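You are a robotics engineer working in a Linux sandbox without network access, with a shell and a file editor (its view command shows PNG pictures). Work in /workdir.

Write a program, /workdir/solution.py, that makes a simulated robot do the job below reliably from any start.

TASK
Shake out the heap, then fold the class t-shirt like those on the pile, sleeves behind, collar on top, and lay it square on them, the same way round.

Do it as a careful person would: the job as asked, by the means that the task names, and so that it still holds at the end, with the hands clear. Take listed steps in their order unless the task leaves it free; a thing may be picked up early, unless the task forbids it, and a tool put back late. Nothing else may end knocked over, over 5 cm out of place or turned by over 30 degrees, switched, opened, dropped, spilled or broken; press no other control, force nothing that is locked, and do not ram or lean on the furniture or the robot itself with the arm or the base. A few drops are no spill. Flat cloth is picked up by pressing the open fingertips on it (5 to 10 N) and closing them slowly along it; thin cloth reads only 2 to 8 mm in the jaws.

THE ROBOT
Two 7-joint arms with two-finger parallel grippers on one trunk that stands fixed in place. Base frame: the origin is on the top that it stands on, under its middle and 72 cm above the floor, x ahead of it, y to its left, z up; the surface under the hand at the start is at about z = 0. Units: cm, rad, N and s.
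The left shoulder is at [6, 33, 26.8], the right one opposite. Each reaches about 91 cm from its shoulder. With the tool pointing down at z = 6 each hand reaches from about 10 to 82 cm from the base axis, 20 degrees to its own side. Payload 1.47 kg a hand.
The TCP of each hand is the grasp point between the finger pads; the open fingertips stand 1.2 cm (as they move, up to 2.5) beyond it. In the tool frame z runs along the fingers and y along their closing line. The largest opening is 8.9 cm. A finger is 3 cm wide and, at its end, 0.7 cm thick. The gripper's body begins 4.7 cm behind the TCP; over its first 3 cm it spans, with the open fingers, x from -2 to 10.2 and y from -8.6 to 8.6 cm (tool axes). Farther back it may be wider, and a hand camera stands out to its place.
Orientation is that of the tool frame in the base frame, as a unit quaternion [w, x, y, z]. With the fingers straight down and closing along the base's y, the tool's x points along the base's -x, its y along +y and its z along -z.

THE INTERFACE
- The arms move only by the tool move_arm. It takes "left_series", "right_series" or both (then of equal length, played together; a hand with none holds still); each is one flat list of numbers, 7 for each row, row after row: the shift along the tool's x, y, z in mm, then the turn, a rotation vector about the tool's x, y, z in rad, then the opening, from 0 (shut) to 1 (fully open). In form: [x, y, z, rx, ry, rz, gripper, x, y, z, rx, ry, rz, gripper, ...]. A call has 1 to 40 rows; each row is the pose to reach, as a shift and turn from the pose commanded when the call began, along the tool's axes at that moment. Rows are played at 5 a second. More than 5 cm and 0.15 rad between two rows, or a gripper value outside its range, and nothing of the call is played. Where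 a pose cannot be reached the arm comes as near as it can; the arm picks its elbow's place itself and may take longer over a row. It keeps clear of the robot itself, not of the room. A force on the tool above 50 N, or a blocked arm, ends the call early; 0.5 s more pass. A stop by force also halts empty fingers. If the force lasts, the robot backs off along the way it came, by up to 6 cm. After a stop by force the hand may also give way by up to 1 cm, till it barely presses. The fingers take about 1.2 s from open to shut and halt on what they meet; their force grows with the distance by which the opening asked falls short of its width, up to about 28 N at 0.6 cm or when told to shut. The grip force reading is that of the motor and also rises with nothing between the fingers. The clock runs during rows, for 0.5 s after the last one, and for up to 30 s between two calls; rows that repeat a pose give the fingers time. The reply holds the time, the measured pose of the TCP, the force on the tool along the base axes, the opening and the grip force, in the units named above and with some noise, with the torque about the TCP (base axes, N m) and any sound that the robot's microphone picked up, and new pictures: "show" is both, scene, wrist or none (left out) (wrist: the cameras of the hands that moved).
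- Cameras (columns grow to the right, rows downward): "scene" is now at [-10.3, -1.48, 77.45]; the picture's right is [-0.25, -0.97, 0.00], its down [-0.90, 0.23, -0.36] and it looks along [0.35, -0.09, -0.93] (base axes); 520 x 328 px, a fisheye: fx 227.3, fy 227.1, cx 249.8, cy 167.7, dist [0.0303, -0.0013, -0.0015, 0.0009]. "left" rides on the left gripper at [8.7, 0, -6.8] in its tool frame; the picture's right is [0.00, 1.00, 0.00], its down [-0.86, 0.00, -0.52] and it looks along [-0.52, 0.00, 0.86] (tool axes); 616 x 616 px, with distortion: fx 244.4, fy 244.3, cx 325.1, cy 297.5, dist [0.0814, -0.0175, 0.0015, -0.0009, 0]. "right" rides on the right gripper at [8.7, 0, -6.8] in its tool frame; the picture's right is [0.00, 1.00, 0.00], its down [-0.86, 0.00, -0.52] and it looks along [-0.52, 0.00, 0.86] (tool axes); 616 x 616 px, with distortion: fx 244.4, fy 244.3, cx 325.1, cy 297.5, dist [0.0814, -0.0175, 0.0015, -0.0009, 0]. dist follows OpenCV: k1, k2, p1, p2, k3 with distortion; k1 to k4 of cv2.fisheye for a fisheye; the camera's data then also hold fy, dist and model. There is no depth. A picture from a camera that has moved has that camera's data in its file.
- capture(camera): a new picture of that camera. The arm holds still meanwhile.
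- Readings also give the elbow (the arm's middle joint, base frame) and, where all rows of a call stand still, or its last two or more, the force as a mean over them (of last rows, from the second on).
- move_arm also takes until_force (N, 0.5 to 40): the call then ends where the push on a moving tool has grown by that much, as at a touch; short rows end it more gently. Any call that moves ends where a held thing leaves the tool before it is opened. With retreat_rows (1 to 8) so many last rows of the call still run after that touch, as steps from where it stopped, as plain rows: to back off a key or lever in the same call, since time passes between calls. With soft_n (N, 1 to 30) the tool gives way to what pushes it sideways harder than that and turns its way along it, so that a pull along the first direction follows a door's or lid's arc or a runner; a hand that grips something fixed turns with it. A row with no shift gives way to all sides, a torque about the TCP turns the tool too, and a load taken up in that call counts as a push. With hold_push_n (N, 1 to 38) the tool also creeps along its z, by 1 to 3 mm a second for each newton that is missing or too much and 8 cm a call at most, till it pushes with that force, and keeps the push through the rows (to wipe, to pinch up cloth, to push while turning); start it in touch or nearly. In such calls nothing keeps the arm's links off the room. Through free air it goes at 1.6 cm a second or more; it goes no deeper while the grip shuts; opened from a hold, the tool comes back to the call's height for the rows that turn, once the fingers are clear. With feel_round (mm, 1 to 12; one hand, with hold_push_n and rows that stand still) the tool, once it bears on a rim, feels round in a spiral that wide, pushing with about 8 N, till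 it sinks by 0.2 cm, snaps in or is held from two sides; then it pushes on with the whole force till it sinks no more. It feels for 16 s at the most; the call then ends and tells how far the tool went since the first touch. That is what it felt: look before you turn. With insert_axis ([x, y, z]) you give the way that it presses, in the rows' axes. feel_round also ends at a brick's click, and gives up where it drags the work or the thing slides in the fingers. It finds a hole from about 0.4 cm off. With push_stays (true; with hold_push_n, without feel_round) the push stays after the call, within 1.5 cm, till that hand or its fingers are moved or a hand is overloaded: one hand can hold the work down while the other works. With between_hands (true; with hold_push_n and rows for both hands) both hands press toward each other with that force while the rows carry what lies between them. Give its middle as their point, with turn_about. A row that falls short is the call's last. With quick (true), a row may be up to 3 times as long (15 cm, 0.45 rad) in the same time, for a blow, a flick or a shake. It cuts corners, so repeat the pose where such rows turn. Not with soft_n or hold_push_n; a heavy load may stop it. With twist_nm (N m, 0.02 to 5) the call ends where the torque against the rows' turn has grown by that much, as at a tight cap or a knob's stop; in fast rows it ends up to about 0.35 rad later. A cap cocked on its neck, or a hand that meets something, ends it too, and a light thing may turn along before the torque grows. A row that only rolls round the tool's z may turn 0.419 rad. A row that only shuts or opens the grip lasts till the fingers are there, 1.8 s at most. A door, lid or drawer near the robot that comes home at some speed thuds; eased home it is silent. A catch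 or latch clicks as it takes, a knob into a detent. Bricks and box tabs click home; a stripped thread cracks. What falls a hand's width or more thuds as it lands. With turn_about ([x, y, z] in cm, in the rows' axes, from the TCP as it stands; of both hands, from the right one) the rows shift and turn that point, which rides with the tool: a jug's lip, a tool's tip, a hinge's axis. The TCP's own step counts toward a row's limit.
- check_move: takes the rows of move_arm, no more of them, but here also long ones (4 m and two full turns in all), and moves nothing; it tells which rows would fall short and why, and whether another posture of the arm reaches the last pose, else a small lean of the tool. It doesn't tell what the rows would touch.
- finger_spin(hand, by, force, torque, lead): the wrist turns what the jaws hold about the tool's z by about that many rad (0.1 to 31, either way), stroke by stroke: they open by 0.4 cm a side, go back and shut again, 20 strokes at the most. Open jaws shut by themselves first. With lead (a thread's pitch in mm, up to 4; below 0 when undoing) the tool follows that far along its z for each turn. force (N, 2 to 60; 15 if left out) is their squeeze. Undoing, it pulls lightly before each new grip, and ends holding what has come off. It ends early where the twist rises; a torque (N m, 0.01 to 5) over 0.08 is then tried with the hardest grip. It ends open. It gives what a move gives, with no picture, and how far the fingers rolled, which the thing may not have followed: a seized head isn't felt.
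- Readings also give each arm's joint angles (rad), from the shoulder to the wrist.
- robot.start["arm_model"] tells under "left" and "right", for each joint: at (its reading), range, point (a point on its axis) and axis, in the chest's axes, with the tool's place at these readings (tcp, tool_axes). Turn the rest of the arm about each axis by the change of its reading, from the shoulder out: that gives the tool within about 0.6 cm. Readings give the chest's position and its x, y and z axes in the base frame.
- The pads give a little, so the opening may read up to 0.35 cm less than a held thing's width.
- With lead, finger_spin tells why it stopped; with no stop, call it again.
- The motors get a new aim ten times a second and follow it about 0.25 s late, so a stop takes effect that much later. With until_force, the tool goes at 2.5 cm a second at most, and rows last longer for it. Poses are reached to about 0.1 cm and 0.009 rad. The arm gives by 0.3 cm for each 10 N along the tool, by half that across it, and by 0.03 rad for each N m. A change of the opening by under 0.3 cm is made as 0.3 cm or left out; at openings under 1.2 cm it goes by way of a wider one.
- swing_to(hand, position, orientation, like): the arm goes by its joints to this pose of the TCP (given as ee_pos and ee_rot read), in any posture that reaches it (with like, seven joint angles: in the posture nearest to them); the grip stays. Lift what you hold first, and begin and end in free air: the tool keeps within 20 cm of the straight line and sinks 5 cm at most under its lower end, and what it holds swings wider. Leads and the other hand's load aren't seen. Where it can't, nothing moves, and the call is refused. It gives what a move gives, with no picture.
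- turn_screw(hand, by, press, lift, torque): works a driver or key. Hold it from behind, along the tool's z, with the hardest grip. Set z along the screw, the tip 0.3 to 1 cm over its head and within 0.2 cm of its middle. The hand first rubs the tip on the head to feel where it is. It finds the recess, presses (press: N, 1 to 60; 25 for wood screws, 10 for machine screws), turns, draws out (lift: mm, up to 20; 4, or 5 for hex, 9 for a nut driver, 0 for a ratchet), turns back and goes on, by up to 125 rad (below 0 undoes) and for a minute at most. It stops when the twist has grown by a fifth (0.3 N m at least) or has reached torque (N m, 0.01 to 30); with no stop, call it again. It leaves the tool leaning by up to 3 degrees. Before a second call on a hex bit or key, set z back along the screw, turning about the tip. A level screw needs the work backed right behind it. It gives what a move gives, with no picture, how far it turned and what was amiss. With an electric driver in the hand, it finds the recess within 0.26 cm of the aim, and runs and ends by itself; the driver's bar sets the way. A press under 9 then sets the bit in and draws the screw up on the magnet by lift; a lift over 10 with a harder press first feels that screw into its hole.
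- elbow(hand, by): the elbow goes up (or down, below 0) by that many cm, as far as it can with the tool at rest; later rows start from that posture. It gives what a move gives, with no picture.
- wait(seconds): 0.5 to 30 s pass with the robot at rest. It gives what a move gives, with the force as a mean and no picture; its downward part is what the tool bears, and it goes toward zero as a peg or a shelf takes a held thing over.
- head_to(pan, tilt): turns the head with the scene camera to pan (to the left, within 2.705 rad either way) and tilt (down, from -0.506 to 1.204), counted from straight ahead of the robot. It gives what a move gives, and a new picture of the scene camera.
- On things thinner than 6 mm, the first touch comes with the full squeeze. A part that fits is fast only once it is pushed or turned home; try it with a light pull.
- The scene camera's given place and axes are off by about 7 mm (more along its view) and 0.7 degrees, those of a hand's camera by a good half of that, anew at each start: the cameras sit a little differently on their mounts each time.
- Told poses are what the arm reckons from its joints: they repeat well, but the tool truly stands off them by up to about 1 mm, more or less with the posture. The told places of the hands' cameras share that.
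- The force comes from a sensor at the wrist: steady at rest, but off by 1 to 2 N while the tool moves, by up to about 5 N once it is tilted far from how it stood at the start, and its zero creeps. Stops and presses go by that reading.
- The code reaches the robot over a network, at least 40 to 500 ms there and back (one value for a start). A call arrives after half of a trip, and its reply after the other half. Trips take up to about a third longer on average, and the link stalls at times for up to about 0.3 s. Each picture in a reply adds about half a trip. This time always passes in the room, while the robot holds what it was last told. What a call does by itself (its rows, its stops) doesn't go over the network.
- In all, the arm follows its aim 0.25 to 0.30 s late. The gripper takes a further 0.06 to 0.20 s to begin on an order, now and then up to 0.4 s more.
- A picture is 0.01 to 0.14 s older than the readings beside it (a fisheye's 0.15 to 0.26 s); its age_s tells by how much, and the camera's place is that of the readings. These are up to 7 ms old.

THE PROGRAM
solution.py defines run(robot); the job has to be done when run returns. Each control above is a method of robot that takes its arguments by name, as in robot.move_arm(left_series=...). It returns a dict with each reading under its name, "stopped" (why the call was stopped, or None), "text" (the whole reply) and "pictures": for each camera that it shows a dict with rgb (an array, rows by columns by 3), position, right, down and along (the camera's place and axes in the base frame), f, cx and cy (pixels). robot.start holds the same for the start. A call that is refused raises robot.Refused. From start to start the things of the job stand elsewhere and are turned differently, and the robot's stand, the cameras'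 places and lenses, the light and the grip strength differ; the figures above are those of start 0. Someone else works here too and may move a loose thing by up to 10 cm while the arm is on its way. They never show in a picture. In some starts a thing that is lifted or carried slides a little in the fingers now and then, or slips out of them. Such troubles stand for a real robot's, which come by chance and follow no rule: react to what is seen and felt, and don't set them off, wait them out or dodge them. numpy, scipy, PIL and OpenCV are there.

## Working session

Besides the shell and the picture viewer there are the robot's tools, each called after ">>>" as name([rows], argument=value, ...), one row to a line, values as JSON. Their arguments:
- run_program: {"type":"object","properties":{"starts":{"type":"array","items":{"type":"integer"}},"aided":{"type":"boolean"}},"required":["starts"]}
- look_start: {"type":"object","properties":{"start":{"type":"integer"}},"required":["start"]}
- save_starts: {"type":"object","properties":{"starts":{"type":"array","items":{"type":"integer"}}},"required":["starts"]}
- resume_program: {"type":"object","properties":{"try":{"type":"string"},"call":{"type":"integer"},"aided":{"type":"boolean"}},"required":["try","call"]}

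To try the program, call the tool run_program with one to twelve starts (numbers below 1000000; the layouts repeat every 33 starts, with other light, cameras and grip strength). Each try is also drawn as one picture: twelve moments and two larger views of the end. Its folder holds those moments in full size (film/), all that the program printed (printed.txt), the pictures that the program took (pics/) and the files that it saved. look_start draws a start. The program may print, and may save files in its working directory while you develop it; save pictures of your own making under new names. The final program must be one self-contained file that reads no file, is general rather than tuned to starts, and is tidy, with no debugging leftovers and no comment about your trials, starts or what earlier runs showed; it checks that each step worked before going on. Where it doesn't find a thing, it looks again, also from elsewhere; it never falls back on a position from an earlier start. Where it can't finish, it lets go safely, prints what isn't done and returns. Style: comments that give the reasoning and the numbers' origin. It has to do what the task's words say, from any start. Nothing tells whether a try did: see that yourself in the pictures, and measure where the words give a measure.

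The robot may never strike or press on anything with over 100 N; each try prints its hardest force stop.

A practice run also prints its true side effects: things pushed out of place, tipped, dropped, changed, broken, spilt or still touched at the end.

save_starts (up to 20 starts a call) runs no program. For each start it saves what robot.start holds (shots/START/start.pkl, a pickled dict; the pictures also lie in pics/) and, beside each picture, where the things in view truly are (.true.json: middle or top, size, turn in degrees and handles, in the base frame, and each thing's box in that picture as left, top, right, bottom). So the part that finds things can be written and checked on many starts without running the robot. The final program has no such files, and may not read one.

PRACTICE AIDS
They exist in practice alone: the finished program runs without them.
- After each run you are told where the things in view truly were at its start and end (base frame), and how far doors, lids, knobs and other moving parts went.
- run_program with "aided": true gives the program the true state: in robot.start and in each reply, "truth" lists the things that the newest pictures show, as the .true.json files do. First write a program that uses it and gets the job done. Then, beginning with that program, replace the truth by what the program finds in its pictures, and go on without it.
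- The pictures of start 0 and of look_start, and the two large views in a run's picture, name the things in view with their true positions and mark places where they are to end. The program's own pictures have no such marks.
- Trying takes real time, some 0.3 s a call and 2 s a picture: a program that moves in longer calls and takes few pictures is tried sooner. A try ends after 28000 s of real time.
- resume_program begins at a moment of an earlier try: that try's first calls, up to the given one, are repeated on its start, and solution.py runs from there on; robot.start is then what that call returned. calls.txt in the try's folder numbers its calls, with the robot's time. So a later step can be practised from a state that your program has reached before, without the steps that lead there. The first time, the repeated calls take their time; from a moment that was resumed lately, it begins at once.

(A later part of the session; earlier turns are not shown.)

```bash
cd /workdir; cat src/e_eyes.py src/f_open.py src/g_lay.py
```

```text
# ---------------------------------------------------------------- looking about

class Pile:
    """The top of the pile; its frame lies in the middle and heads toward the collar."""

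    def __init__(self, frame, length, width, height):
        self.frame, self.length, self.width, self.height = frame, length, width, height

    def balls(self):
        spots = [(a * (self.length / 2 - 3), b * (self.width / 2 - 3), self.height / 2)
                 for a in np.linspace(-1, 1, 4) for b in np.linspace(-1, 1, 4)]
        return np.c_[self.frame.place(spots), np.full(len(spots), self.height / 2 + 2.5)]


class Eyes(Hands):
    def __init__(self, robot):
        super().__init__(robot)
        self.pile = None

    def in_the_way(self, *hands):
        """The mast below the head, the arms' pedestals and these arms, with 1.5 cm for the model's error."""
        arms = [self.balls(h)[0 if h in hands else -3:] + [0, 0, 0, 1.5] for h in HANDS]
        return np.concatenate(arms + [MAST_BALLS[MAST_BALLS[:, 2] < 58]])

    def look_round(self):
        """Three pictures with the head bent down as far as it goes cover the whole table."""
        pans = (2.2, 0.0, -2.2) if self.now["head pan, tilt"][0] > 0 else (-2.2, 0.0, 2.2)
        pictures = {pan: self.call("head_to", pan=pan, tilt=1.2)["pictures"]["scene"] for pan in pans}
        return [(pictures[pan], self.in_the_way(*HANDS)) for pan in (0.0, -2.2, 2.2)]

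    def cloth_on_table(self, sights):
        """The points of every piece of cloth that the head's pictures show on the table."""
        view = View(sights, (0, 0), height=3.0, half=84.0, cell=0.5)
        return [view.grid.xy[piece] for piece in view.pieces(self.room.table.inside(view.grid.xy) > -4)]

    def viewpoint(self, points, hands, level=0.0):
        """The hand, and its pose, whose camera shows most of points; and the share that it shows."""
        points, middle, best = at_height(points, level), points.mean(0), (-np.inf, None, None, 0.0)
        shifts = np.r_[[[0, 0]], 7 * along(QUARTERS), 14 * along(QUARTERS + np.pi / 4), 21 * along(QUARTERS)]
        places = np.array([[*(middle + shift - 3 * along(turn)), z + level, turn]
                           for shift in shifts for z in (26, 36) for turn in np.arange(8) * np.pi / 4])
        eyes = places[:, :3] + at_height(8.7 * along(places[:, 3]), 6.8)
        rays = points - eyes[:, None]
        ahead = np.sum(rays[..., :2] * along(places[:, 3])[:, None], -1) / -rays[..., 2]
        aside = np.sum(rays[..., :2] * left_of(along(places[:, 3]))[:, None], -1) / -rays[..., 2]
        in_field = (ahead < 0.34) & (ahead > -0.66) & (np.abs(aside) < 0.9)  # tangents of the field above the fingers
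        slant = np.hypot(ahead, aside).mean(1)
        blocks = self.in_the_way(*self.holding)
        for hand in hands:
            now = self.pose(hand)
            ways, turns = {hand: places[:, :3]}, {hand: self.facing(hand, places[:, :3], places[:, 3])}
            for other in self.holding - {hand}:
                pose = self.pose(other)
                ways[other], turns[other] = np.tile(pose.p, (len(places), 1)), np.full(len(places), pose.turn)
            cost = (0.15 * slant + 0.002 * places[:, 2] + 0.01 * np.abs(turns[hand] - now.turn)
                    + 0.0005 * np.linalg.norm(places[:, :3] - now.p, axis=1))
            usable = np.flatnonzero(self.room.for_arms(ways, turns) > 1.5)
            for k in usable[np.argsort(cost[usable] - in_field[usable].mean(1))][:25]:
                share = np.mean(in_field[k] & ~behind(eyes[k], points, blocks))
                if share - cost[k] > best[0]:
                    best = (share - cost[k], hand, Pose(places[k, :3], turns[hand][k], opening=PINCH_SPAN), share)
        return best[1:]

    def photograph(self, hand, pose):
        self.travel(**{hand: pose})
        return self.picture(hand)

    def look(self, expected, level=0.5, whole=True, needed=True):
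        """The shirt from above, near the expected points, as a View with its mask and points."""
        sights, wanted, middle = [], expected, expected.mean(0)
        for _ in range(3):
            hand, pose, share = self.viewpoint(wanted, [h for h in HANDS if h not in self.holding])
            if share < 0.3 and (sights or not hand):
                break
            pic = self.photograph(hand, pose)
            sights.append((pic, np.concatenate([self.in_the_way(OTHER[hand]), self.pile.balls()])))
            view = View(sights, middle, level, half=40.0)
            pieces = view.pieces(self.room.table.inside(view.grid.xy) > -8)
            if not pieces and not needed:
                return None
            if not pieces:
                raise Setback("the shirt is not where it was expected")
            nearness = np.exp(-np.sum((view.grid.xy - middle) ** 2, -1) / 400)
            view.mask = max(pieces, key=lambda piece: nearness[piece].sum())
            view.points = view.grid.xy[view.mask]
            # Where the cloth runs out of the picture, another one is taken.
            beyond = (ndimage.distance_transform_edt(~view.mask) < 3) & ~view.seen
            if not whole or view.area(beyond) < 2:
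                break
            wanted = view.grid.xy[(ndimage.distance_transform_edt(~beyond) < 16) & ~view.seen][::40]
        if not sights:
            raise Setback("no hand can be brought over the shirt")
        return view

    def measure_pile(self, points):
        """Two pictures a hand's width apart: the top lies at the height where they agree."""
        for _ in range(3):
            middle = points.mean(0)
            ring = middle + 14 * along(np.arange(12) * np.pi / 6)
            hand, pose, _ = self.viewpoint(ring, HANDS, level=3.0)
            if not hand:
                return None
            first = self.photograph(hand, pose)
            steps = [pose.shifted(at_height(9 * along(a), 0)) for a in pose.turn + QUARTERS[1::2]]
            second = self.photograph(hand, self.choose([{hand: [step]} for step in steps])[0][hand][0])
            spots = Grid(middle, 7.0, 0.2).xy

            def agreement(z):
                a, b = (log_colours(pic, at_height(spots, z))[0].reshape(-1, 3) for pic in (first, second))
                return np.corrcoef((a - a.mean(0)).ravel(), (b - b.mean(0)).ravel())[0, 1]

            height = max(np.arange(1, 16, 0.1), key=agreement)
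            view = View([(first, ())], middle, height)
            pieces = view.pieces()
            if not pieces:
                return None
            mask = min(pieces, key=lambda piece: np.linalg.norm(view.grid.xy[piece].mean(0) - middle))
            points = view.grid.xy[mask]
            centre, angle, length, width = box(points)
            picture = view.orange() & mask
            if np.linalg.norm(centre - middle) < 5 and view.seen[ndimage.binary_dilation(mask, iterations=2)].all():
                if view.area(hull(mask)) < 0.88 * length * width or view.area(picture) < 8:
                    return None
                # The print is on the chest, so it lies toward the fold and away from the collar.
                if (view.grid.xy[picture].mean(0) - centre) @ along(angle) > 0:
                    angle += np.pi
                return Pile(Frame(centre, wrap(angle)), length, width, height)
        return None


# ---------------------------------------------------------------- opening the shirt out

# Ways as (ahead, height) in a frame: what hangs is laid down behind hands that sink as fast as they advance.
DRAW = np.array([(-2.0, 50.0), (30.0, 15.0)])  # 50 cm: from a sleeve's tip to the far corner of the hem
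DROP = np.array([(-2.0, 42.0), (32.0, 5.0)])  # a shirt taken just anywhere hangs 25 to 45 cm
SPREAD = np.array([(-2.0, 39.0), (28.0, 4.5)])  # 36 cm: from the sleeves' tips down to the hem
SPAN, HEM = 41.0, 27.0  # between pinches at the sleeves' tips, and at the hem's corners
INSET = 1.6  # a pinch lies this far inside the cloth's edge


def patch(back, front, half):
    """Points over a rectangle in a frame."""
    return np.array([(a, b) for a in np.linspace(back, front, 7) for b in np.linspace(-half, half, 7)])


def beside(way, aside):
    return np.array([(ahead, aside, z) for ahead, z in way])


def pair(way, half, side, turns):
    """A stage of both hands abreast, the left one on the given side; turns count from facing each other."""
    return [{h: (beside(way, s * side * half), turn - s * side * np.pi / 2) for (h, s), turn in zip(SIDES.items(), both)}
            for both in turns]


IN_OR_OUT = [(a, b) for a in (0, np.pi) for b in (0, np.pi)]
ANY_WAY = [(a, b) for a in QUARTERS for b in QUARTERS]


class Opener(Eyes):
    def find_zone(self):
        """The middle of the widest free part of the table that both hands can work on."""
        grid = Grid((0, 0), 70, 2.0)
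        free = self.room.for_cloth(grid.xy) > 0
        for hand in HANDS:
            p = at_height(grid.xy, 10)
            turn = bearing(hand, p)
            free &= self.room.for_arms({hand: p}, {hand: turn}) > -5
        return grid.xy[np.unravel_index(np.argmax(ndimage.distance_transform_edt(free)), free.shape)]

    def plan_opening(self):
        self.zone = self.find_zone()
        plans = []
        for side in (1, -1):
            stages = [pair(np.linspace(*SPREAD, 3), SPAN / 2, side, [(0, 0), (np.pi / 2, -np.pi / 2), (-np.pi / 2, np.pi / 2)]),
                      pair([(0, TOUCH)], HEM / 2, side, IN_OR_OUT)]
            cloth = np.r_[patch(-3, 14, 15), patch(14, 30, 22)]
            plans.append((*self.room.best_frame(cloth, stages, self.zone, 20, enough=4.0), side))
        frame, _, side = max(plans, key=lambda plan: plan[1])
        self.spreading = frame, side
        self.drawing = {}
        for hand, s in SIDES.items():
            # Best drawn toward the side where the hand will be when the shirt is spread.
            toward = frame.angle + s * side * np.pi / 2
            stages = [[{hand: (beside(np.linspace(*DRAW, 3), 0), turn)} for turn in QUARTERS],
                      [{hand: (beside(DRAW[[1, 1]], 0), turn), OTHER[hand]: (beside([(-6, TOUCH), (1, TOUCH)], 0), other)}
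                       for turn in QUARTERS[::2] for other in QUARTERS[1::2]]]
            self.drawing[hand] = self.room.best_frame(patch(-9, 32, 8), stages, self.zone, 20, enough=4.0,
                                                      cost=lambda frames: np.abs(wrap(frames.angle - toward)))[0]

    def grips(self, hand, tip, outward, inset=INSET):
        """Poses that pinch a corner, each with a cost: the jaws take it best closing along the way out."""
        p = at_height(tip - inset * outward, TOUCH)
        turns = heading(outward) + np.arange(8) * np.pi / 4
        return [(Pose(p, self.facing(hand, p, turn)), 1.2 * np.cos(turn - heading(outward)) ** 2) for turn in turns]

    def take_corner(self, corners, inward, inset=INSET, span=PINCH_SPAN):
        """Pinches one of the corners, the first if there is room, with a free hand; returns that hand."""
        options, costs = [], []
        for hand in sorted(set(HANDS) - self.holding):
            for rank, (tip, outward) in enumerate(corners):
                for pose, cost in self.grips(hand, tip, outward, inset):
                    options.append({hand: [pose]})
                    costs.append(cost + 1.5 * rank)
        option, room = self.choose(options, costs)
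        if room < -1:
            raise Setback("no hand has room at the shirt's corner")
        ((hand, (pose,)),) = option.items()
        self.pinch({hand: pose}, span, inward)
        return hand

    def take_corners(self, corners, inward):
        """Pinches a corner with each hand at once; False where there is no room for that."""
        options, costs = [], []
        for left, left_cost in self.grips("left", *corners["left"]):
            for right, right_cost in self.grips("right", *corners["right"]):
                options.append({"left": [left], "right": [right]})
                costs.append(left_cost + right_cost)
        option, room = self.choose(options, costs)
        if room > 0:
            self.pinch({h: way[0] for h, way in option.items()}, inward=inward)
        return room > 0

    def draw_out(self, hand, way):
        """Shakes the hanging shirt and lays it out lengthwise, so that what hung lowest lies farthest back."""
        frame = self.drawing[hand]
        places = frame.place(beside(np.linspace(*way, 4), 0))
        turns = [self.facing(hand, places.mean(0), frame.angle + turn) for turn in np.arange(8) * np.pi / 4]
        # With its camera away from the far end, the hand leaves most room for the other one.
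        costs = [0.5 * (1 - np.cos(turn - frame.angle)) for turn in turns]
        poses = self.choose([{hand: [Pose(p, turn) for p in places]} for turn in turns], costs)[0][hand]
        self.travel(height=DRAW[0, 1] + 6, **{hand: poses[0].but(p=at_height(places[0], DRAW[0, 1] + 2))})
        self.shake(along(frame.angle))
        self.move(**{hand: poses})

    def take_diagonal(self, view):
        """What hangs lowest is a true corner; hung by that, the lowest is the corner diagonally across."""
        angle = box(view.points)[1]
        ends = [corner(view.points, along(angle + turn)) for turn in QUARTERS[[0, 2, 1, 3]]]
        hand = self.take_corner(ends, view.points.mean(0), inset=2.5, span=4.0)
        self.draw_out(hand, DROP)
        for _ in range(3):
            frame, held = self.drawing[hand], self.pose(hand)
            if held.p[2] > DROP[1, 1] + 2:
                self.move(**{hand: held.but(p=frame.place([DROP[1, 0], 0, DROP[1, 1]]))})
            self.let_go(hand)
            view = self.look(frame.place(patch(0, 34, 10)))
            hand = self.take_corner([farthest(view.points, frame.place([60, 0]))], view.points.mean(0))
            self.draw_out(hand, DRAW)
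            frame = self.drawing[hand]
            view = self.look(frame.place(patch(-12, 14, 9)), whole=False, needed=False)
            if view and frame.local(view.points)[:, 0].min() < 3:
                points = view.points[frame.local(view.points)[:, 0] < 15]
                self.take_corner([farthest(points, frame.place([40, 0]))], points.mean(0))
                return
        raise Setback("the shirt does not hang out to its full length")

    @staticmethod
    def swing(start, goal):
        """Poses of two hands with cloth between them: they rise first, and their distance changes evenly."""
        spans = [(poses["left"].p - poses["right"].p)[:2] for poses in (start, goal)]
        ways = {h: [] for h in HANDS}
        for risen, t in ((0.5, 0), (0.8, 0.25), (1, 0.5), (1, 0.75), (1, 1)):
            angle = heading(spans[0]) + t * wrap(heading(spans[1]) - heading(spans[0]))
            half = np.interp(t, [0, 1], np.linalg.norm(spans, axis=1)) / 2
            poses = {h: start[h].toward(goal[h], t) for h in HANDS}
            middle = (poses["left"].p + poses["right"].p)[:2] / 2
            for h, s in SIDES.items():
                z = start[h].toward(goal[h], risen).p[2]
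                ways[h].append(poses[h].but(p=at_height(middle + s * half * along(angle), z)))
        return ways

    def abreast(self, frame, side, half, ahead, z, turns):
        return {h: Pose(frame.place([ahead, s * side * half, z]), turns[h]) for h, s in SIDES.items()}

    def spread(self):
        """Stretches the shirt between the hands, shakes it and lays it down; returns where they let go."""
        frame, side = self.spreading
        now = {h: self.pose(h) for h in HANDS}
        apart = min(np.linalg.norm((now["left"].p - now["right"].p)[:2]), SPAN - 7)
        options = []
        for both in ANY_WAY:
            turns = {h: self.facing(h, frame.place([12, s * side * SPAN / 2]), frame.angle + turn)
                     for (h, s), turn in zip(SIDES.items(), both)}
            ways = self.swing(now, self.abreast(frame, side, apart / 2, SPREAD[0, 0] + 4, SPREAD[0, 1] + 4, turns))
            for ahead, z in SPREAD:
                for h, pose in self.abreast(frame, side, SPAN / 2, ahead, z, turns).items():
                    ways[h].append(pose)
            options.append(ways)
        costs = [0.3 * sum(abs(ways[h][-1].turn - now[h].turn) for h in HANDS) for ways in options]
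        ways, room = self.choose(options, costs)
        if room < -2:
            raise Setback("there is no room to lift the shirt with both hands")
        turns = {h: ways[h][-1].turn for h in HANDS}
        self.move(**{h: ways[h][:-2] for h in HANDS})
        # A pull of 4 N tells that the cloth is taut, and is well below what tears it out of a pinch.
        self.move(**self.abreast(frame, side, SPAN / 2, SPREAD[0, 0] + 4, SPREAD[0, 1] + 4, turns), until_force=4)
        half = np.linalg.norm(self.pose("left").p - self.pose("right").p) / 2 - 1.5 * bool(self.now["stopped"])
        self.move(**self.abreast(frame, side, half, SPREAD[0, 0] + 4, SPREAD[0, 1] + 4, turns))
        self.shake(along(frame.angle))
        lay = [self.abreast(frame, side, half, ahead, z, turns) for ahead, z in SPREAD]
        self.move(**{h: [poses[h] for poses in lay] for h in HANDS})
        self.let_go(*HANDS)
        return {h: lay[-1][h].p[:2] for h in HANDS}

    @staticmethod
    def find_hem(points):
        """A straight edge of the hem's length with square corners, as a frame toward the collar and that length."""
        found = []
        for angle in np.arange(24) * np.pi / 12:
            corners = [corner(points, along(angle + s * 0.75 * np.pi))[0] for s in (1, -1)]
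            edge = Frame(np.mean(corners, 0), heading(corners[0] - corners[1]) - np.pi / 2)
            local, length = edge.local(points), np.linalg.norm(corners[0] - corners[1])
            if not HEM - 3 < length < HEM + 7 or local[:, 0].max() < 16:
                continue
            outline = [local[np.abs(local[:, 1] - b) < 1, 0].min(initial=9) for b in np.linspace(-0.42, 0.42, 9) * length]
            sides = [(s * local[np.abs(local[:, 0] - a) < 1, 1]).max(initial=0) - length / 2 for a in (3, 6, 9) for s in (1, -1)]
            if np.abs(outline).max() < 3 and np.abs(sides).max() < 4.5:
                found.append((np.abs(outline).mean() + np.abs(sides).mean() + 0.2 * abs(length - HEM - 3.5), edge, length))
        return min(found, key=lambda hem: hem[0])[1:] if found else None

    def open_out(self, view):
        """From any heap to a shirt whose hem lies straight; returns the view of it."""
        self.take_diagonal(view)
        frame, _ = self.spreading
        for _ in range(3):
            held = self.spread()
            view = self.look(frame.place(patch(-5, 30, 21)))
            if self.find_hem(view.points):
                return view
            # Held by a sleeve and the far corner of the hem, the shirt trails its other sleeve,
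            # which lies nearer to the hem's corner: so the far end and that tip are the two sleeves.
            tip, middle = corner(view.points, -along(frame.angle)), view.points.mean(0)
            hand = max(held, key=lambda h: np.linalg.norm(held[h] - tip[0]))
            near = view.points[np.linalg.norm(view.points - held[hand], axis=1) < 6]
            if not len(near) or not self.take_corners({hand: farthest(near, middle), OTHER[hand]: tip}, middle):
                self.take_diagonal(view)
        raise Setback("the hem does not come out straight")


# ---------------------------------------------------------------- laying it flat

class Layer(Opener):
    def survey(self):
        """Draws the arms in, then finds the table and the pile; returns the points of the heap."""
        self.play(self.rows_through({h: self.route(h, self.pose(h), self.parked(h), 46) for h in HANDS}), quick=True)
        self.straighten(*HANDS)
        sights = self.look_round()
        self.room = Room(Table(sights))
        pieces = self.cloth_on_table(sights)
        pieces.sort(key=lambda points: -len(points) / np.prod(box(points)[2:]))
        for k, points in enumerate(pieces):
            self.pile = self.measure_pile(points)
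            if self.pile:
                self.room.pile = self.pile.frame.origin
                return max(pieces[:k] + pieces[k + 1:], key=len)
        raise Setback("no pile")

    def lay_by_hem(self, view, hem, plans, face_up):
        """Lifts the shirt by the corners of its hem, shakes it and lays it down on its print."""
        edge, length = hem
        half = length / 2 - 1.9
        options, sides = [], []
        for side in (1, -1):
            # The face that lay below comes to look back from the hem; the face that looks ahead is laid below.
            laid = side if face_up else -side
            frame, way = plans[laid]
            for quarters in IN_OR_OUT:
                for rolls in [(0, 0)] + [(a, b) for a in (-1, 0, 1) for b in (-1, 0, 1) if a or b][:0]:
                    turns, ends = {}, {}
                    for (h, s), turn in zip(SIDES.items(), quarters):
                        turns[h] = self.facing(h, edge.place([INSET, s * side * half]), edge.angle + turn - s * side * np.pi / 2)
                        ends[h] = turns[h] + wrap(frame.angle - edge.angle + np.pi * (side != laid))
                    start = self.abreast(edge, side, half, INSET, TOUCH, turns)
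                    ways = self.swing(start, self.abreast(frame, laid, half, *way[0], ends))
                    for ahead, z in way[1:]:
                        for h, pose in self.abreast(frame, laid, half, ahead, z, ends).items():
                            ways[h].append(pose)
                    options.append({h: [start[h]] + ways[h] for h in HANDS})
                    sides.append(laid)
        ways, room = self.choose(options)
        if room < -3.5:
            raise Setback("there is no room to lift the shirt by its hem")
        frame, way = plans[sides[[option is ways for option in options].index(True)]]
        self.pinch({h: ways[h][0] for h in HANDS}, inward=edge.place([15, 0]))
        self.move(**{h: ways[h][1:1 - len(way)] for h in HANDS})
        self.straighten(*HANDS)
        self.shake(along(frame.angle))
        self.move(**{h: ways[h][1 - len(way):] for h in HANDS})
        return frame
```

```bash
cd /workdir; cat dev/dbg.py dev/e10.py; cat dev/lg.sh dev/vs.py dev/top.py
```

```text
# ---- development only
import time, pickle
_T0 = time.time(); _N = [0]
def LOG(*a):
    open('log.txt', 'a').write(' '.join(str(x) for x in a) + '\n')
def F(a, k=1): return ','.join(f'{v:.{k}f}' for v in np.ravel(a))
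_call = Arms.call
def _logged(self, name, **kw):
    l = _call(self, name, **kw); _N[0] += 1
    import sys
    fr = sys._getframe(1); names = []
    while fr and len(names) < 2:
        if fr.f_code.co_name not in ('go', 'play', 'call'): names.append(fr.f_code.co_name)
        fr = fr.f_back
    LOG(f"{_N[0]} [{time.time()-_T0:.0f} t={l['t']:.1f}] {'<'.join(names)} " + ' '.join(f"{h[0].upper()} {F(l[h+'_ee_pos'])} w{l[h+'_grip_width']} F{l[h+'_wrist_force'][2]:.0f} q{F(l[h+'_joint angles'])}" for h in HANDS), (l.get('stopped') or '')[:150], ' '.join(x[:200] for x in l['text'].split('\n') if 'short' in x))
    return l
Arms.call = _logged
def truth(r, tag=''):
    T = [t for t in r.get('truth', []) if 'teal' in t['name']]
    if not T: return None
    T = T[0]; LOG(f"   truth {tag} own {T['own_corners']} neck {T['neck']} open {T['lies_open']} top {T['top_z']}"); return T
def ident(robot):
    for s in range(36):
        d = pickle.load(open(f'/workdir/shots/{s}/start.pkl', 'rb'))
        if np.allclose(d['left_ee_pos'], robot.start['left_ee_pos'], atol=.1) and np.allclose(d['right_ee_pos'], robot.start['right_ee_pos'], atol=.1): return s
U = np.array([1, 1, 0]) / 2 ** .5; V = np.array([1, -1, 0]) / 2 ** .5
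def uv(u, v, z): return U * u + V * v + UP * z
_V = [0]
def snap(view, tag, marks=(), half=32):
    c = view.colours; g = np.exp(c[..., 2]); im = np.clip(np.stack([g * np.exp(c[..., 1]), g, g * np.exp(c[..., 0])], -1) * 1.15, 0, 255).astype('u1')
    im[~view.seen] = 40
    if hasattr(view, 'mask'):
        im[view.mask & ~ndimage.binary_erosion(view.mask)] = (255, 255, 0); im[view.mask & view.orange()] = (0, 90, 255)
    im = np.ascontiguousarray(im)
    for m in marks:
        i = (np.asarray(m)[:2] - view.grid.corner) / view.grid.cell; cv2.circle(im, (int(i[1]), int(i[0])), 2, (0, 0, 255), -1)
    n = im.shape[0] // 2; k = min(n, int(half / view.grid.cell)); im = im[n - k:n + k, n - k:n + k][::-1, ::-1]
    _V[0] += 1; cv2.imwrite(f'v{_V[0]:02d}_{tag}.png', im)
if 'Eyes' in globals():
    _look = Eyes.look
    def _looked(self, *a, **k):
        import sys
        view = _look(self, *a, **k)
        if view is None: LOG('   nothing seen'); return None
        T = truth(self.robot.capture(camera='scene') if False else self.shot, 'look') if hasattr(self, 'shot') else None
        snap(view, f'{_N[0]}' + sys._getframe(1).f_code.co_name[:5], T['own_corners'] + [T['neck']] if T else ()); return view
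    Eyes.look = _looked
    def _picture(self, camera):
        self.shot = self.robot.capture(camera=camera); _N[0] += 1; return self.shot['pictures'][camera]
    Arms.picture = _picture
    _choose = Hands.choose
    def _chosen(self, *a, **k):
        import sys
        o, r = _choose(self, *a, **k)
        if r < .9: LOG('   room', sys._getframe(1).f_code.co_name, round(float(r), 1))
        return o, r
    Hands.choose = _chosen
def guarded(f):
    def run(robot):
        import traceback
        try: f(robot)
        except Exception: LOG(traceback.format_exc())
    return run
if 'Hands' in globals():
    _travel = Hands.travel
    def _travelled(self, height=10.0, **goals):
        try: _travel(self, height, **goals)
        except Setback as e:
            if 'no room' in str(e):
                LOG('   goals', {h: (F(q.p), F(q.turn)) for h, q in goals.items()})
                for rows in self.ways_to(goals, height):
                    m = self.margin(rows); k = m.argmin(); LOG('   way', F([m[0], m[-1], m[k]]), k, len(m), {h: (F(rows[h][k].p), F(rows[h][k].turn)) for h in HANDS})
            raise
    Hands.travel = _travelled

def _outline(pts, step=5):
    pts = np.array(pts, float); pts = np.r_[pts, pts[::-1] * [1, -1]]
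    return np.concatenate([np.linspace(a, b, max(1, int(np.linalg.norm(b - a) / step)), endpoint=False) for a, b in zip(pts, np.roll(pts, -1, 0))])
def tipped(xy, z, turn, lean, opening=0.0):
    """Pose whose fingertips are at xy, z"""
    return Pose(at_height(xy, z + 0.2) - (TOUCH - 0.2) * tool_axes(turn, lean)[:, 2], turn, lean, opening)
def arc(j, h, start, end, quarter, lean, land):
    d = unit(end - start); L = np.linalg.norm(end - start); turn = j.facing(h, (start + end) / 2, heading(d) + quarter * np.pi / 2)
    return [tipped(start + d * L * (1 - np.cos(np.pi * s)) / 2, .42 * L * np.sin(np.pi * s) + land * s, turn, -d * lean * s) for s in (0, .2, .4, .6, .8, 1)]
def fold_over(j, moves, quarters, lean, span, inward, land=1.0, both=True):
    kinds = [(q, l, 1.6 * (q not in quarters) + 1.2 * (l != lean)) for q in (0, 1, 2, -1) for l in {lean, 0}]
    if both and len(moves) == 2:
        options, costs = [], []
        for hs in (HANDS, HANDS[::-1]):
            for k0 in kinds:
                for k1 in kinds:
                    options.append({h: arc(j, h, *m, k[0], k[1], land) for h, m, k in zip(hs, moves, (k0, k1))}); costs.append(k0[2] + k1[2])
        o, room = j.choose(options, costs, enough=1.0)
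        if room > -.5:
            LOG('   two hands, cost', costs[[x is o for x in options].index(True)])
            j.pinch({h: w[0] for h, w in o.items()}, span, inward); j.move(**{h: w[1:] for h, w in o.items()}, step=3); j.let_go(*HANDS, span=span); return
    for m in moves:
        options = [{h: arc(j, h, *m, k[0], k[1], land)} for h in HANDS for k in kinds]; costs = [k[2] for h in HANDS for k in kinds]
        o, room = j.choose(options, costs, enough=1.0); ((h, way),) = o.items(); LOG('   one hand, cost', costs[[x is o for x in options].index(True)])
        j.pinch({h: way[0]}, span, inward); j.move(**{h: way[1:]}, step=3); j.let_go(h, span=span)
def end_view(j, tag='end'):
    pile = j.pile
    hand, pose, _ = j.viewpoint(pile.frame.origin + 14 * along(np.arange(12) * np.pi / 6), HANDS, level=3.0)
    pic = j.photograph(hand, pose); snap(View([(pic, ())], pile.frame.origin, 8.0, half=20, cell=.125), tag, pile.frame.place(_outline([(-11.4, 0), (-11.4, 9.4), (11.4, 9.4), (11.4, 0)], 3)))
    LOG([t for t in j.shot.get('truth', []) if 'teal' in t['name']])
def carry(j, edge, length, C):
    pile = j.pile; options = []; qs = (0, 2) if C == 1 else (1, -1); span = 6.0 if C == 1 else 3.0
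    inset = 2.0 if C == 1 else 1.0
    p = edge.place([inset, 0]); H = 6.3; top = 11.2
    for h in HANDS:
        for t in qs:
            t0 = j.facing(h, p, edge.angle + t * np.pi / 2)
            up = [Pose(edge.place([a, 0, z]), t0) for a, z in ((inset, TOUCH), (inset + 3, 12), (length - 6, length + 1), (length - 4, length + 12))]
            for flip in (0, 1):
                t1 = j.facing(h, pile.frame.origin, pile.frame.angle + np.pi + t * np.pi / 2)
                ahead = along(pile.frame.angle); lean = 0.5 * flip * (C != 1)
                down = [tipped(pile.frame.place([a, 0]), H + z, t1, ahead * lean * s) for a, z, s in ((top + 2, length + 4, 0), (top, length - 1, 0), (0, length / 2 - 1, .5), (inset + 1 - top, 1.5, 1))]
                options.append({h: up + down})
    o, room = j.choose(options, [0 if np.any(next(iter(o.values()))[-1].lean) else 1.5 for o in options]); ((h, way),) = o.items()
    j.pinch({h: way[0]}, span); j.move(**{h: way[1:4]}, show='scene')
    oh = OTHER[h]
    j.travel(height=38, **{h: way[4]}); j.call('head_to', pan=-2.4 if pile.frame.origin[0] < 0 else 0, tilt=1.2); j.move(**{h: way[5:]}, step=3, show='both')
    if C == 1:
        j.play({h: [j.pose(h).but(opening=o) for o in (0, 0, 1.5, 2.5, 3.5, 4.5, 5.5, 6.5)]}, hold_push_n=3); j.let_go(h, span=6.5)
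    else: j.let_go(h)
    end_view(j)
@guarded
def run(robot):
    import os
    j = Layer(robot); sid = ident(robot); k = [1, 3, 4, 5, 9, 12, 13, 15, 6, 8, 34, 35].index(sid) if sid in [1, 3, 4, 5, 9, 12, 13, 15, 6, 8, 34, 35] else 0
    V = k % 4; C = (k // 4 + k) % 2
    heap = j.survey(); p = j.pile
    LOG('pile', F(p.frame.origin), F(np.degrees(p.frame.angle)), F([p.length, p.width, p.height]), 'variant', V, C, os.getcwd())
    j.plan_opening()
    cloth = np.r_[_outline([(2, 4), (4, 14), (8, 21), (15, 19), (15, 15), (39, 15)]), patch(5, 37, 9)]
    plans = {}
    for side, way in ((1, [(6, 47), (-2, 46), (1, 42), (19, 24), (39, 3.2)]), (-1, [(18, 47), (6, 44), (-4, 33), (-4, 29), (8, 22), (39, 3.2)])):
        stages = [pair(way, HEM / 2, side, IN_OR_OUT)] + [[{h: (np.array(w), t)} for h in HANDS for t in QUARTERS] for s in (1, -1) for w in ([(9, s * 19.5, 2.7), (9, 0, 3)], [(38, s * 14, 2.7), (38, s * 6, 3)])]
        def cost(f):
            line = f.place([(-3, b) for b in np.linspace(-16, 16, 7)])
            return np.maximum(0, 1 - j.room.for_hanging(line).min(-1)) + (side < 0) * np.maximum(0, j.room.table.inside(line[..., 1:-1, :]).max(-1) + .5)
        f, m = j.room.best_frame(cloth, stages, j.zone, 20, enough=4, cost=cost); plans[side] = f, way; LOG('final', side, F(f.origin), F(np.degrees(wrap(f.angle))), round(m, 1), F(cost(f)))
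    j.call('head_to', pan=0 if j.zone[0] > 0 else -2.7, tilt=1.2)
    view = j.look(heap, level=2.0); lays = 0
    for attempt in range(6):
        try:
            if view is None: view = j.look(j.zone + patch(-25, 25, 25))
            hem = j.find_hem(view.points)
            if not hem or lays > 2: view = j.open_out(view); hem = j.find_hem(view.points); lays = 0
            frame = j.lay_by_hem(view, hem, plans, view.area(view.orange() & view.mask) > 8); j.let_go(*HANDS); lays += 1
            area = frame.place(cloth); view = j.look(area); hem = j.find_hem(view.points)
            if not hem: LOG('no hem'); continue
            edge, width = hem; loc = edge.local(view.points); top = loc[:, 0].max(); up = view.area(view.orange() & view.mask)
            LOG('laid', F(frame.local(edge.origin)), F(np.degrees(wrap(edge.angle - frame.angle - np.pi))), 'width', F(width), 'top', F(top), 'span', F([loc[:, 1].min(), loc[:, 1].max()]), 'area', view.area(view.mask), 'print', up)
            if up < 2 and top > 36: break
        except Setback as e:
            LOG('SETBACK', e); view = None
            if j.holding: j.let_go(*j.holding, rise=3)
    else: return
    pickle.dump(dict(table=vars(j.room.table), pile=(p.frame.origin, p.frame.angle, p.length, p.width, p.height), area=area, zone=j.zone), open('state.pkl', 'wb'))
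    LOG('FLAT')
    W = 9.5; quarters, lean, span, both = [((1, -1), 0, 3, True), ((1, -1), .55, 2.2, True), ((0, 2), .7, 3, True), ((1, -1), .55, 3, False)][V]
    take = span / 2 + .5 if V != 2 else .8
    for s in (1, -1):
        tip, out = corner(view.points, along(edge.angle + s * (np.pi / 2 - .3))); a, b = edge.local(tip - 2.2 * out); b0 = width / 2 - (1.2 if V != 2 else 1.8)
        fold_over(j, [(edge.place([a, b]), edge.place([a, s * (2 * W + take) - b])), (edge.place([2.2, s * b0]), edge.place([2.2, s * (2 * W + take - b0)]))], quarters, lean, span, edge.place([20, 0]), both=both)
        j.look(area)
    view = j.look(area); loc = edge.local(view.points); a0 = np.percentile(loc[np.abs(loc[:, 1]) < 5, 0], .5); top = loc[:, 0].max(); e = 2 * (top - 22.5) - a0 - 1.5 - take - .7
    LOG('strip', F(box(view.points)[2:]))
    bs = (7, -7) if both else (0,)
    fold_over(j, [(edge.place([a0 + 1.5, b]), edge.place([e, b])) for b in bs], quarters, lean, span, edge.place([20, 0]), land=2.0)
    view = j.look(area, level=1.5); loc = edge.local(view.points); a0 = np.percentile(loc[np.abs(loc[:, 1]) < 2, 0], .5)
    LOG('PACKET', F(box(view.points)[2:])); near = loc[loc[:, 0] < a0 + 8, 1]
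    carry(j, Frame(edge.place([a0, (near.max() + near.min()) / 2]), edge.angle), loc[:, 0].max() - a0, C)
# lg.sh run starts...: the lines of the log that are not calls, and the calls that stopped
r=$1; shift
for s in "$@"; do echo "== $s: $(sed -e 's/ q[-0-9.,]*//g' runs/${r}_start$s/log.txt | grep -v 'truth look\|^final\|Traceback\|File \|\^\^\|^\[\]' | awk '/^[0-9]+ \[/{n=$1; if ($0 ~ /stopped|short|blocked/ && $0 !~ /as much as was asked/) print substr($0,1,260); next} {print "@" n " " substr($0,1,150)}' | tr -s ' ' | tr '\n' ';')"; done
import sys,glob,cv2,numpy as np
# vs.py run size starts... : one row of top views for each start
run=sys.argv[1]; H=int(sys.argv[2]); rows=[]; N=1560//H
for s in sys.argv[3:]:
    s,*sl=s.split(':'); fs=sorted(glob.glob(f'runs/{run}_start{s}/v[0-9]*.png'))
    if sl: fs=fs[slice(*[int(x) if x else None for x in (sl+[''])[:2]])]
    for f in fs:
        im=cv2.resize(cv2.imread(f),(H,H),interpolation=cv2.INTER_AREA); cv2.putText(im,s+' '+f.split('/')[-1][4:-4],(2,11),0,.42,(255,255,255),1); rows.append(im)
rows+=[rows[0]*0]*(-len(rows)%N)
cv2.imwrite('v/a.jpg',np.vstack([np.hstack(rows[i:i+N]) for i in range(0,len(rows),N)]),[cv2.IMWRITE_JPEG_QUALITY,90])
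import sys,glob,json,cv2,numpy as np
exec(''.join(open(f).read() for f in sorted(glob.glob('src/[abc]_*.py'))))
def load(path):
    p=json.load(open(path[:-4]+'.json')); p['rgb']=cv2.imread(path)[...,::-1].copy()
    for k in ('position','right','down','along'): p[k]=np.array(p[k])
    return p
def top(path,half=24,H=390,z=.5):
    p=load(path); v=View([(p,())],p['position'][:2],z,half=45,cell=.5); ps=v.pieces()
    c=min((v.grid.xy[m].mean(0) for m in ps),key=lambda c:np.linalg.norm(c-p['position'][:2])) if ps else p['position'][:2]
    g=Grid(c,half,2*half/H); px,seen=project(p,at_height(g.xy,z)); px[~seen]=-5
    im=cv2.remap(p['rgb'],px[...,0].astype('f4'),px[...,1].astype('f4'),cv2.INTER_CUBIC)[:H,:H][::-1,::-1,::-1]
    im=np.clip((im/255.)**.8*290,0,255).astype('u1').copy(); cv2.putText(im,path.split('start')[1].replace('/pics/',' ')[:-4],(2,12),0,.45,(255,255,255),1); return im
if __name__=='__main__':
    half=float(sys.argv[1]); H=int(sys.argv[2]); N=1560//H; ims=[top(f,half,H) for f in sys.argv[3:]]; ims+=[ims[0]*0]*(-len(ims)%N)
    cv2.imwrite('v/a.jpg',np.vstack([np.hstack(ims[i:i+N]) for i in range(0,len(ims),N)]),[cv2.IMWRITE_JPEG_QUALITY,90])
```

```bash
cd /workdir; cat dev/mock.py dev/mocks.sh dev/kin.py dev/lay.py; ls runs; cat runs/007_start0/log.txt | cut -c1-600 | head -40; ls state
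```

```text
import sys,pickle,os,json,re,glob,time
S=int(sys.argv[1]); os.makedirs(f'/tmp/mock{S}',exist_ok=True)
code=open('/workdir/solution.py').read(); os.chdir(f'/tmp/mock{S}'); os.system('rm -f *')
exec(code)
tabs=pickle.load(open('/workdir/dev/tabs.pkl','rb'))
famA=S in (0,2,7,11,14,28)
PF=Frame((29.5,-9.5),-2.2) if famA else Frame((-23,-8),-.8)
CL=[np.array([43,-38.] if famA else [20,2.])+along(np.arange(12)*np.pi/6)*[9,11]]
def inside(poly,xy):
    g=Grid((0,0),100,.25); im=np.zeros(g.xy.shape[:2],'u1'); cv2.fillPoly(im,[np.round((poly-g.corner)/.25)[:,::-1].astype('i4')],1); i=np.clip(((xy-g.corner)/.25).astype(int),0,799); return im[i[...,0],i[...,1]]>0
class Rob:
    class Refused(Exception): pass
    def __init__(s):
        s.start=pickle.load(open(f'/workdir/shots/{S}/start.pkl','rb')); s.now=dict(s.start); s.a=Arms(s); s.turn={h:s.a.pose(h).turn for h in HANDS}; s.t0=time.process_time(); s.T=0
    def reply(s,dt): s.T+=dt; s.now=dict(s.now,t=s.T+time.process_time()-s.t0,stopped=None,text=''); return s.now
    def move_arm(s,show=None,quick=False,**k):
        s.a.now=s.now; s.now=dict(s.now)
        for h in HANDS:
            if h+'_series' not in k: continue
            rows=np.reshape(k[h+'_series'],(-1,7)); p,ax=s.a.measured(h); lim=3 if quick else 1
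            d=np.diff(np.r_[np.zeros((1,7)),rows],axis=0); assert np.linalg.norm(d[:,:3],axis=1).max()<=50*lim and len(rows)<=40
            prev=Rotation.identity()
            for r in rows:
                R=Rotation.from_rotvec(r[3:6]); assert (prev.inv()*R).magnitude()<=.15*lim,(prev.inv()*R).magnitude(); prev=R
                A=ax@R.as_matrix(); s.turn[h]+=wrap(heading(A[:,0])-s.turn[h]); q=p+ax@r[:3]/10
                if abs(s.turn[h]-bearing(h,q))>3.05 and s.T>4: LOG('!! roll',h,s.turn[h]-bearing(h,q))
            x,y,z,w=Rotation.from_matrix(A).as_quat(); s.now[h+'_ee_pos']=list(q); s.now[h+'_ee_rot']=[w,x,y,z]; s.now[h+'_grip_width']=round(max(rows[-1,6]*8.9,.4),1)
            s.now[h+'_joint angles']=[0]*6+[(s.turn[h]-bearing(h,q))*SIDES[h]]
        return s.reply(len(rows)*.2+.8)
    def swing_to(s,**k): return s.reply(1)
    def elbow(s,**k): return s.reply(1)
    def wait(s,seconds): return s.reply(seconds)
    def head_to(s,**k): return s.reply(2)
    def capture(s,camera):
        s.a.now=s.now; p,ax=s.a.measured(camera); pic=dict(s.start['pictures'][camera]); pic.update(position=p+ax@[8.7,0,-6.8],right=ax@[0,1,0],down=ax@unit([-.86,0,-.52]),along=ax@unit([-.52,0,.86]),dist=[0]*5)
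        v,u=np.mgrid[:616,:616]; rays=pic['along']+((u-pic['cx'])/pic['f'])[...,None]*pic['right']+((v-pic['cy'])/pic['fy'])[...,None]*pic['down']
        hit=lambda z:(pic['position']+rays*((z-pic['position'][2])/np.minimum(rays[...,2:],-.05)))[...,:2]
        im=np.zeros((616,616,3),'u1')+np.array([190,150,85],'u1'); im[inside(CL[0],hit(.5))]=(45,100,80)
        l=np.abs(PF.local(hit(6.3))); im[(l[...,0]<11.4)&(l[...,1]<9.4)]=(45,100,80); l=np.abs(PF.local(hit(6.3))+[5,0]); im[(l[...,0]<3)&(l[...,1]<4)]=(210,130,40)
        pic['rgb']=im; return dict(s.reply(.4),pictures={camera:pic})
def sym(p): p=np.array(p,float); return np.r_[p,p[::-1]*[1,-1]]
def tinit(self,v): self.__dict__.update(tabs[S])
Table.__init__=tinit
Eyes.cloth_on_table=lambda self,s:[Grid(CL[0].mean(0),8,1).xy.reshape(-1,2)[::2],PF.place(patch(-11,11,9)).repeat(9,0)]
def hook(cls,name,f):
    o=getattr(cls,name)
    def g(self,*a,**k): f(self,*a,**k); return o(self,*a,**k)
    setattr(cls,name,g)
hook(Opener,'draw_out',lambda j,h,w:CL.__setitem__(0,j.drawing[h].place(sym([(-5,1),(5,7),(30,2)]))))
cnt=[0]
def sp(j):
    cnt[0]+=1; CL[0]=j.spreading[0].place(sym([(-1,15),(18,15),(24,22),(27,20)]) if cnt[0]>1 else np.array([(1,8),(22,22),(27,20),(27,-20),(22,-22)]))
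hook(Opener,'spread',sp)
o=Layer.lay_by_hem
def lay(j,view,*a):
    f=o(j,view,*a); CL[0]=f.place(sym([(0,4),(3,15),(7,23),(15,20),(15,15),(40,15)])); return f
Layer.lay_by_hem=lay
ident=lambda r:S
run(Rob())
cd /workdir; for s in "$@"; do python3 dev/mock.py $s; echo "== $s $(grep -v '^[0-9]' /tmp/mock$s/log.txt | grep -v '^pile\|^laid\|^packet\|^None\|File\|Traceback' | tr -s ' ' | tr '\n' ';' | cut -c1-520) $(grep '^[0-9]' /tmp/mock$s/log.txt | tail -1 | cut -c1-40)"; done
import numpy as np, pickle
from base0 import *
class Arm:
    def __init__(s,m,chest=(0,0,26.8)):
        s.at=np.array(m['at']); s.lim=np.array(m['range']); s.pt=np.array(m['point'])+chest
        s.ax=np.array([unit(a) for a in m['axis']]); s.tcp=np.array(m['tcp'])+chest; s.R=np.array(m['tool_axes']).T
    def fk(s,q):
        R=np.eye(3); t=np.zeros(3); P=[];A=[]
        for p,a,d in zip(s.pt,s.ax,np.asarray(q)-s.at):
            P.append(R@p+t); A.append(R@a)
            K=np.array([[0,-a[2],a[1]],[a[2],0,-a[0]],[-a[1],a[0],0]])
            r=np.eye(3)+np.sin(d)*K+(1-np.cos(d))*K@K
            t=t+R@(p-r@p); R=R@r
        return R@s.tcp+t,R@s.R,np.array(P),np.array(A)
    def ik(s,p,R,q,it=60):
        q=np.array(q,float)
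        for i in range(it):
            t,r,P,A=s.fk(q)
            e=np.r_[(p-t)/30,Rot.from_matrix(R@r.T).as_rotvec()]
            if np.linalg.norm(e)<1e-3: break
            J=np.r_[np.cross(A,t-P).T/30,A.T]
            dq=J.T@np.linalg.solve(J@J.T+1e-3*np.eye(6),e)
            dq*=min(1,0.3/np.abs(dq).max())
            q=np.clip(q+dq,s.lim[:,0],s.lim[:,1])
        return q,np.linalg.norm(e)
d=pickle.load(open('/workdir/shots/1/start.pkl','rb'))
arms={h:Arm(d['arm_model'][h]) for h in ('left','right')}
if __name__=='__main__':
    np.set_printoptions(precision=2,suppress=True)
    for h in arms:
        t,r,P,A=arms[h].fk(np.zeros(7)); print(h,t,'\n',r,'\n',np.c_[P,A])
        print(arms[h].lim.T)
    print(arms['right'].fk([0.764, 0.11, 0.335, 2.546, -0.072, 0.494, -1.981])[:2])
    print(arms['left'].fk([1.194, -0.529, -1.712, 2.304, 0.866, 1.89, -2.234])[:2])
import sys,glob,pickle,json,cv2,numpy as np
exec(''.join(open(f).read() for f in sorted(glob.glob('src/*.py'))))
tabs=pickle.load(open('dev/tabs.pkl','rb'))
def table(s): t=Table.__new__(Table); t.__dict__.update(tabs[s]); return t
def pile(s):
    for f in glob.glob(f'shots/{s}/pics/*.true.json'):
        d=json.load(open(f)); d=d if isinstance(d,list) else d.get('things',d)
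        for t in d:
            if 'folded' in t['name']: return np.array(t.get('centre',t.get('middle'))[:2]), np.radians(t['yaw']+90)
def draw(s,H=260,extra=None):
    g=Grid((0,0),80,160/H); t=table(s); im=np.full(g.xy.shape[:2]+(3,),60,'u1')
    im[t.inside(g.xy)>0]=(110,170,210); im[t.from_walls(g.xy)<0]=(200,200,200)
    P=lambda p:tuple(int(v) for v in ((np.asarray(p)[:2]-g.corner)/g.cell)[::-1])
    for h in HANDS: cv2.circle(im,P(SHOULDER[h]),int(6.5/g.cell),(255,255,255),-1); cv2.circle(im,P(SHOULDER[h]),int(51/g.cell),(255,120,120),1)
    cv2.line(im,P((-8,0)),P((4,0)),(0,0,0),int(8/g.cell))
    p=pile(s)
    if p: f=Frame(*p); cv2.fillPoly(im,[np.array([P(q) for q in f.place([(-11,-9),(-11,9),(11,9),(14,0),(11,-9)])])],(80,130,30))
    for poly,col in extra or []: cv2.polylines(im,[np.array([P(q) for q in poly])],True,col,1)
    im=np.ascontiguousarray(im[::-1,::-1]); cv2.putText(im,str(s),(2,14),0,.5,(0,0,255),2); return im
def sheet(ims,N=6):
    ims=ims+[ims[0]*0]*(-len(ims)%N); cv2.imwrite('v/a.jpg',np.vstack([np.hstack(ims[i:i+N]) for i in range(0,len(ims),N)]))
if __name__=='__main__':
    print(sorted(tabs)); sheet([draw(s,222) for s in sorted(tabs)],7)
002_start1
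004_start1
005_start3
005_start4
006_start10
006_start12
006_start13
006_start15
006_start16
006_start18
006_start3
006_start4
006_start5
006_start6
006_start8
006_start9
007_start0
007_start1
007_start10
007_start12
007_start13
007_start18
007_start3
007_start4
007_start5
007_start6
007_start8
007_start9
008_start0
008_start1
008_start10
008_start11
008_start14
008_start17
008_start2
008_start20
008_start25
008_start28
008_start6
008_start7
009_start1
009_start10
009_start12
009_start13
009_start14
009_start15
009_start3
009_start4
009_start5
009_start6
009_start8
009_start9
010_start1
010_start12
010_start13
010_start15
010_start3
010_start34
010_start35
010_start4
010_start5
010_start6
010_start8
010_start9
1 [2 t=2.4] reachmap<run L 38.0,25.0,34.9 w3.0 F-0 q0.2,-0.5,0.0,2.2,0.0,1.5,0.2 R 38.0,-25.0,35.0 w3.0 F-0 q-0.0,-0.5,0.2,2.2,0.1,1.5,0.1  
2 [3 t=3.3] reachmap<run L 38.0,25.0,35.0 w3.0 F-0 q0.2,-0.5,0.0,2.2,0.0,1.5,0.2 R 38.0,-25.0,35.0 w3.0 F0 q-0.0,-0.5,0.2,2.2,0.1,1.5,0.1  
3 [3 t=4.2] reachmap<run L 38.0,25.0,35.0 w3.0 F-0 q0.2,-0.5,0.0,2.2,0.0,1.5,0.2 R 38.0,-25.0,35.0 w3.0 F0 q-0.0,-0.5,0.2,2.2,0.1,1.5,0.1  
4 [5 t=5.4] reachmap<run L 38.0,25.0,35.0 w3.0 F-0 q0.2,-0.5,0.0,2.2,0.0,1.5,0.2 R 38.0,-25.0,35.0 w3.0 F0 q-0.0,-0.5,0.2,2.2,0.1,1.5,0.1  
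5 [8 t=7.8] reachmap<run L 38.0,25.0,35.0 w3.0 F-0 q0.2,-0.5,0.0,2.2,0.0,1.5,0.2 R 38.0,-25.0,35.0 w3.0 F0 q-0.0,-0.5,0.2,2.2,0.1,1.5,0.1  
6 [11 t=11.7] reachmap<run L 38.0,25.0,35.0 w3.0 F-0 q0.2,-0.5,0.0,2.2,0.0,1.5,0.2 R 38.0,-25.0,35.0 w3.0 F0 q-0.0,-0.5,0.2,2.2,0.1,1.5,0.1  
7 [15 t=16.0] reachmap<run L 38.0,25.0,35.0 w3.0 F-0 q0.2,-0.5,0.0,2.2,0.0,1.5,0.2 R 38.0,-25.0,35.0 w3.0 F0 q-0.0,-0.5,0.2,2.2,0.1,1.5,0.1  
8 [19 t=20.7] reachmap<run L 38.0,25.0,35.0 w3.0 F-0 q0.2,-0.5,0.0,2.2,0.0,1.5,0.2 R 38.0,-25.0,35.0 w3.0 F0 q-0.0,-0.5,0.2,2.2,0.1,1.5,0.1  
check right ['16,-28,2'] 20 right hand would fall short: row 14, 15, 16, 17, 18, 19, 20 (row 14: joint 4 at its end (1 is at the shoulder); short by 1.0 cm and 0.0 rad; no clear posture reaches the last pose from here; it does with the tool turned by [-0.244, 0.07, 0.0] rad about the base axes)
check right ['16,-28,2'] 20 right hand would fall short: row 14, 15, 16, 17, 18, 19, 20 (row 14: joint 4 at its end (1 is at the shoulder); short by 1.0 cm and 0.0 rad; no clear posture reaches the last pose from here)
check right ['16,-28,15'] 20 right hand would fall short: row 19, 20 (row 19: the arm would meet the robot's body; short by 0.4 cm and 0.0 rad; no clear posture reaches the last pose from here; it does with the tool turned by [-0.244, 0.07, 0.0] rad about the base axes)
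check right ['16,-28,15'] 20 right hand would fall short: row 18, 19, 20 (row 18: the arm would meet the robot's body; short by 0.6 cm and 0.0 rad; no clear posture reaches the last pose from here; it does with the tool turned by [-0.244, 0.454, 0.0] rad about the base axes)
check right ['16,-28,30'] 20 every row is in reach
check right ['16,-28,30'] 20 every row is in reach
check right ['16,-28,45'] 20 every row is in reach
check right ['16,-28,45'] 20 every row is in reach
check left ['-2,-11,2'] 14 every row is in reach
check left ['-2,-5,2'] 14 left hand would fall short: row 10, 11, 12, 13, 14 (row 10: the arm would meet the robot's body; short by 1.4 cm and 0.0 rad; no clear posture reaches the last pose from here)
check left ['-2,-11,2'] 14 every row is in reach
check left ['-2,-5,2'] 14 left hand would fall short: row 10, 11, 12, 13, 14 (row 10: the arm would meet the robot's body; short by 0.6 cm and 0.0 rad; no clear posture reaches the last pose from here)
check left ['-2,-11,2'] 14 every row is in reach
check left ['-2,-5,2'] 14 left hand would fall short: row 10, 11, 12, 13, 14 (row 10: the arm would meet the robot's body; short by 1.0 cm and 0.0 rad; no clear posture reaches the last pose from here)
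check right ['-9,-24,15'] 12 every row is in reach
check right ['-9,-24,15'] 12 right hand would fall short: row 7, 8, 9, 10, 11, 12 (row 7: the arm would meet the robot's body; short by 0.7 cm and 1.239 rad; another posture of the arm reaches the last pose)
check right ['-9,-24,15'] 12 every row is in reach
check right ['-13,-22,15'] 12 right hand would fall short: row 8, 9, 10, 11 (row 8: the arm would meet the robot's body; short by 0.4 cm and 0.017 rad; another posture of the arm reaches the last pose)
check right ['-13,-22,15'] 12 right hand would fall short: row 7, 8, 9, 10, 11, 12 (row 7: joint 2, 7 at its end (1 is at the shoulder); short by 0.5 cm and 0.454 rad; another posture of the arm reaches the last pose)
check right ['-13,-22,15'] 12 every row is in reach
check right ['-16,-20,15'] 12 right hand would fall short: row 8, 9, 10, 11, 12 (row 8: the arm would meet the robot's body; short by 1.3 cm and 0.052 rad; another posture of the arm reaches the last pose)
check right ['-16,-20,15'] 12 right hand would fall short: row 7, 8, 9, 10, 11, 12 (row 7: joint 2, 7 at its end (1 is at the shoulder); short by 0.6 cm and 0.471 rad; another posture of the arm reaches the last pose)
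check right ['-16,-20,15'] 12 right hand would fall short: row 8, 9, 10, 11 (row 8: the arm would meet the robot's body; short by 0.9 cm and 0.035 rad; another posture of the arm reaches the last pose)
check right ['-9,-24,30'] 12 every row is in reach
check right ['-9,-24,30'] 12 every row is in reach
check right ['-9,-24,30'] 12 every row is in reach
check right ['-13,-22,30'] 12 every row is in reach
check right ['-13,-22,30'] 12 every row is in reach
check right ['-13,-22,30'] 12 every row is in reach
check right ['-16,-20,30'] 12 right hand would fall short: row 9, 10, 11, 12 (row 9: the arm would meet the robot's body; short by 3.8 cm and 0.157 rad; another posture of the arm reaches the last pose)
check right ['-16,-20,30'] 12 every row is in reach
check right ['-16,-20,30'] 12 every row is in reach
```

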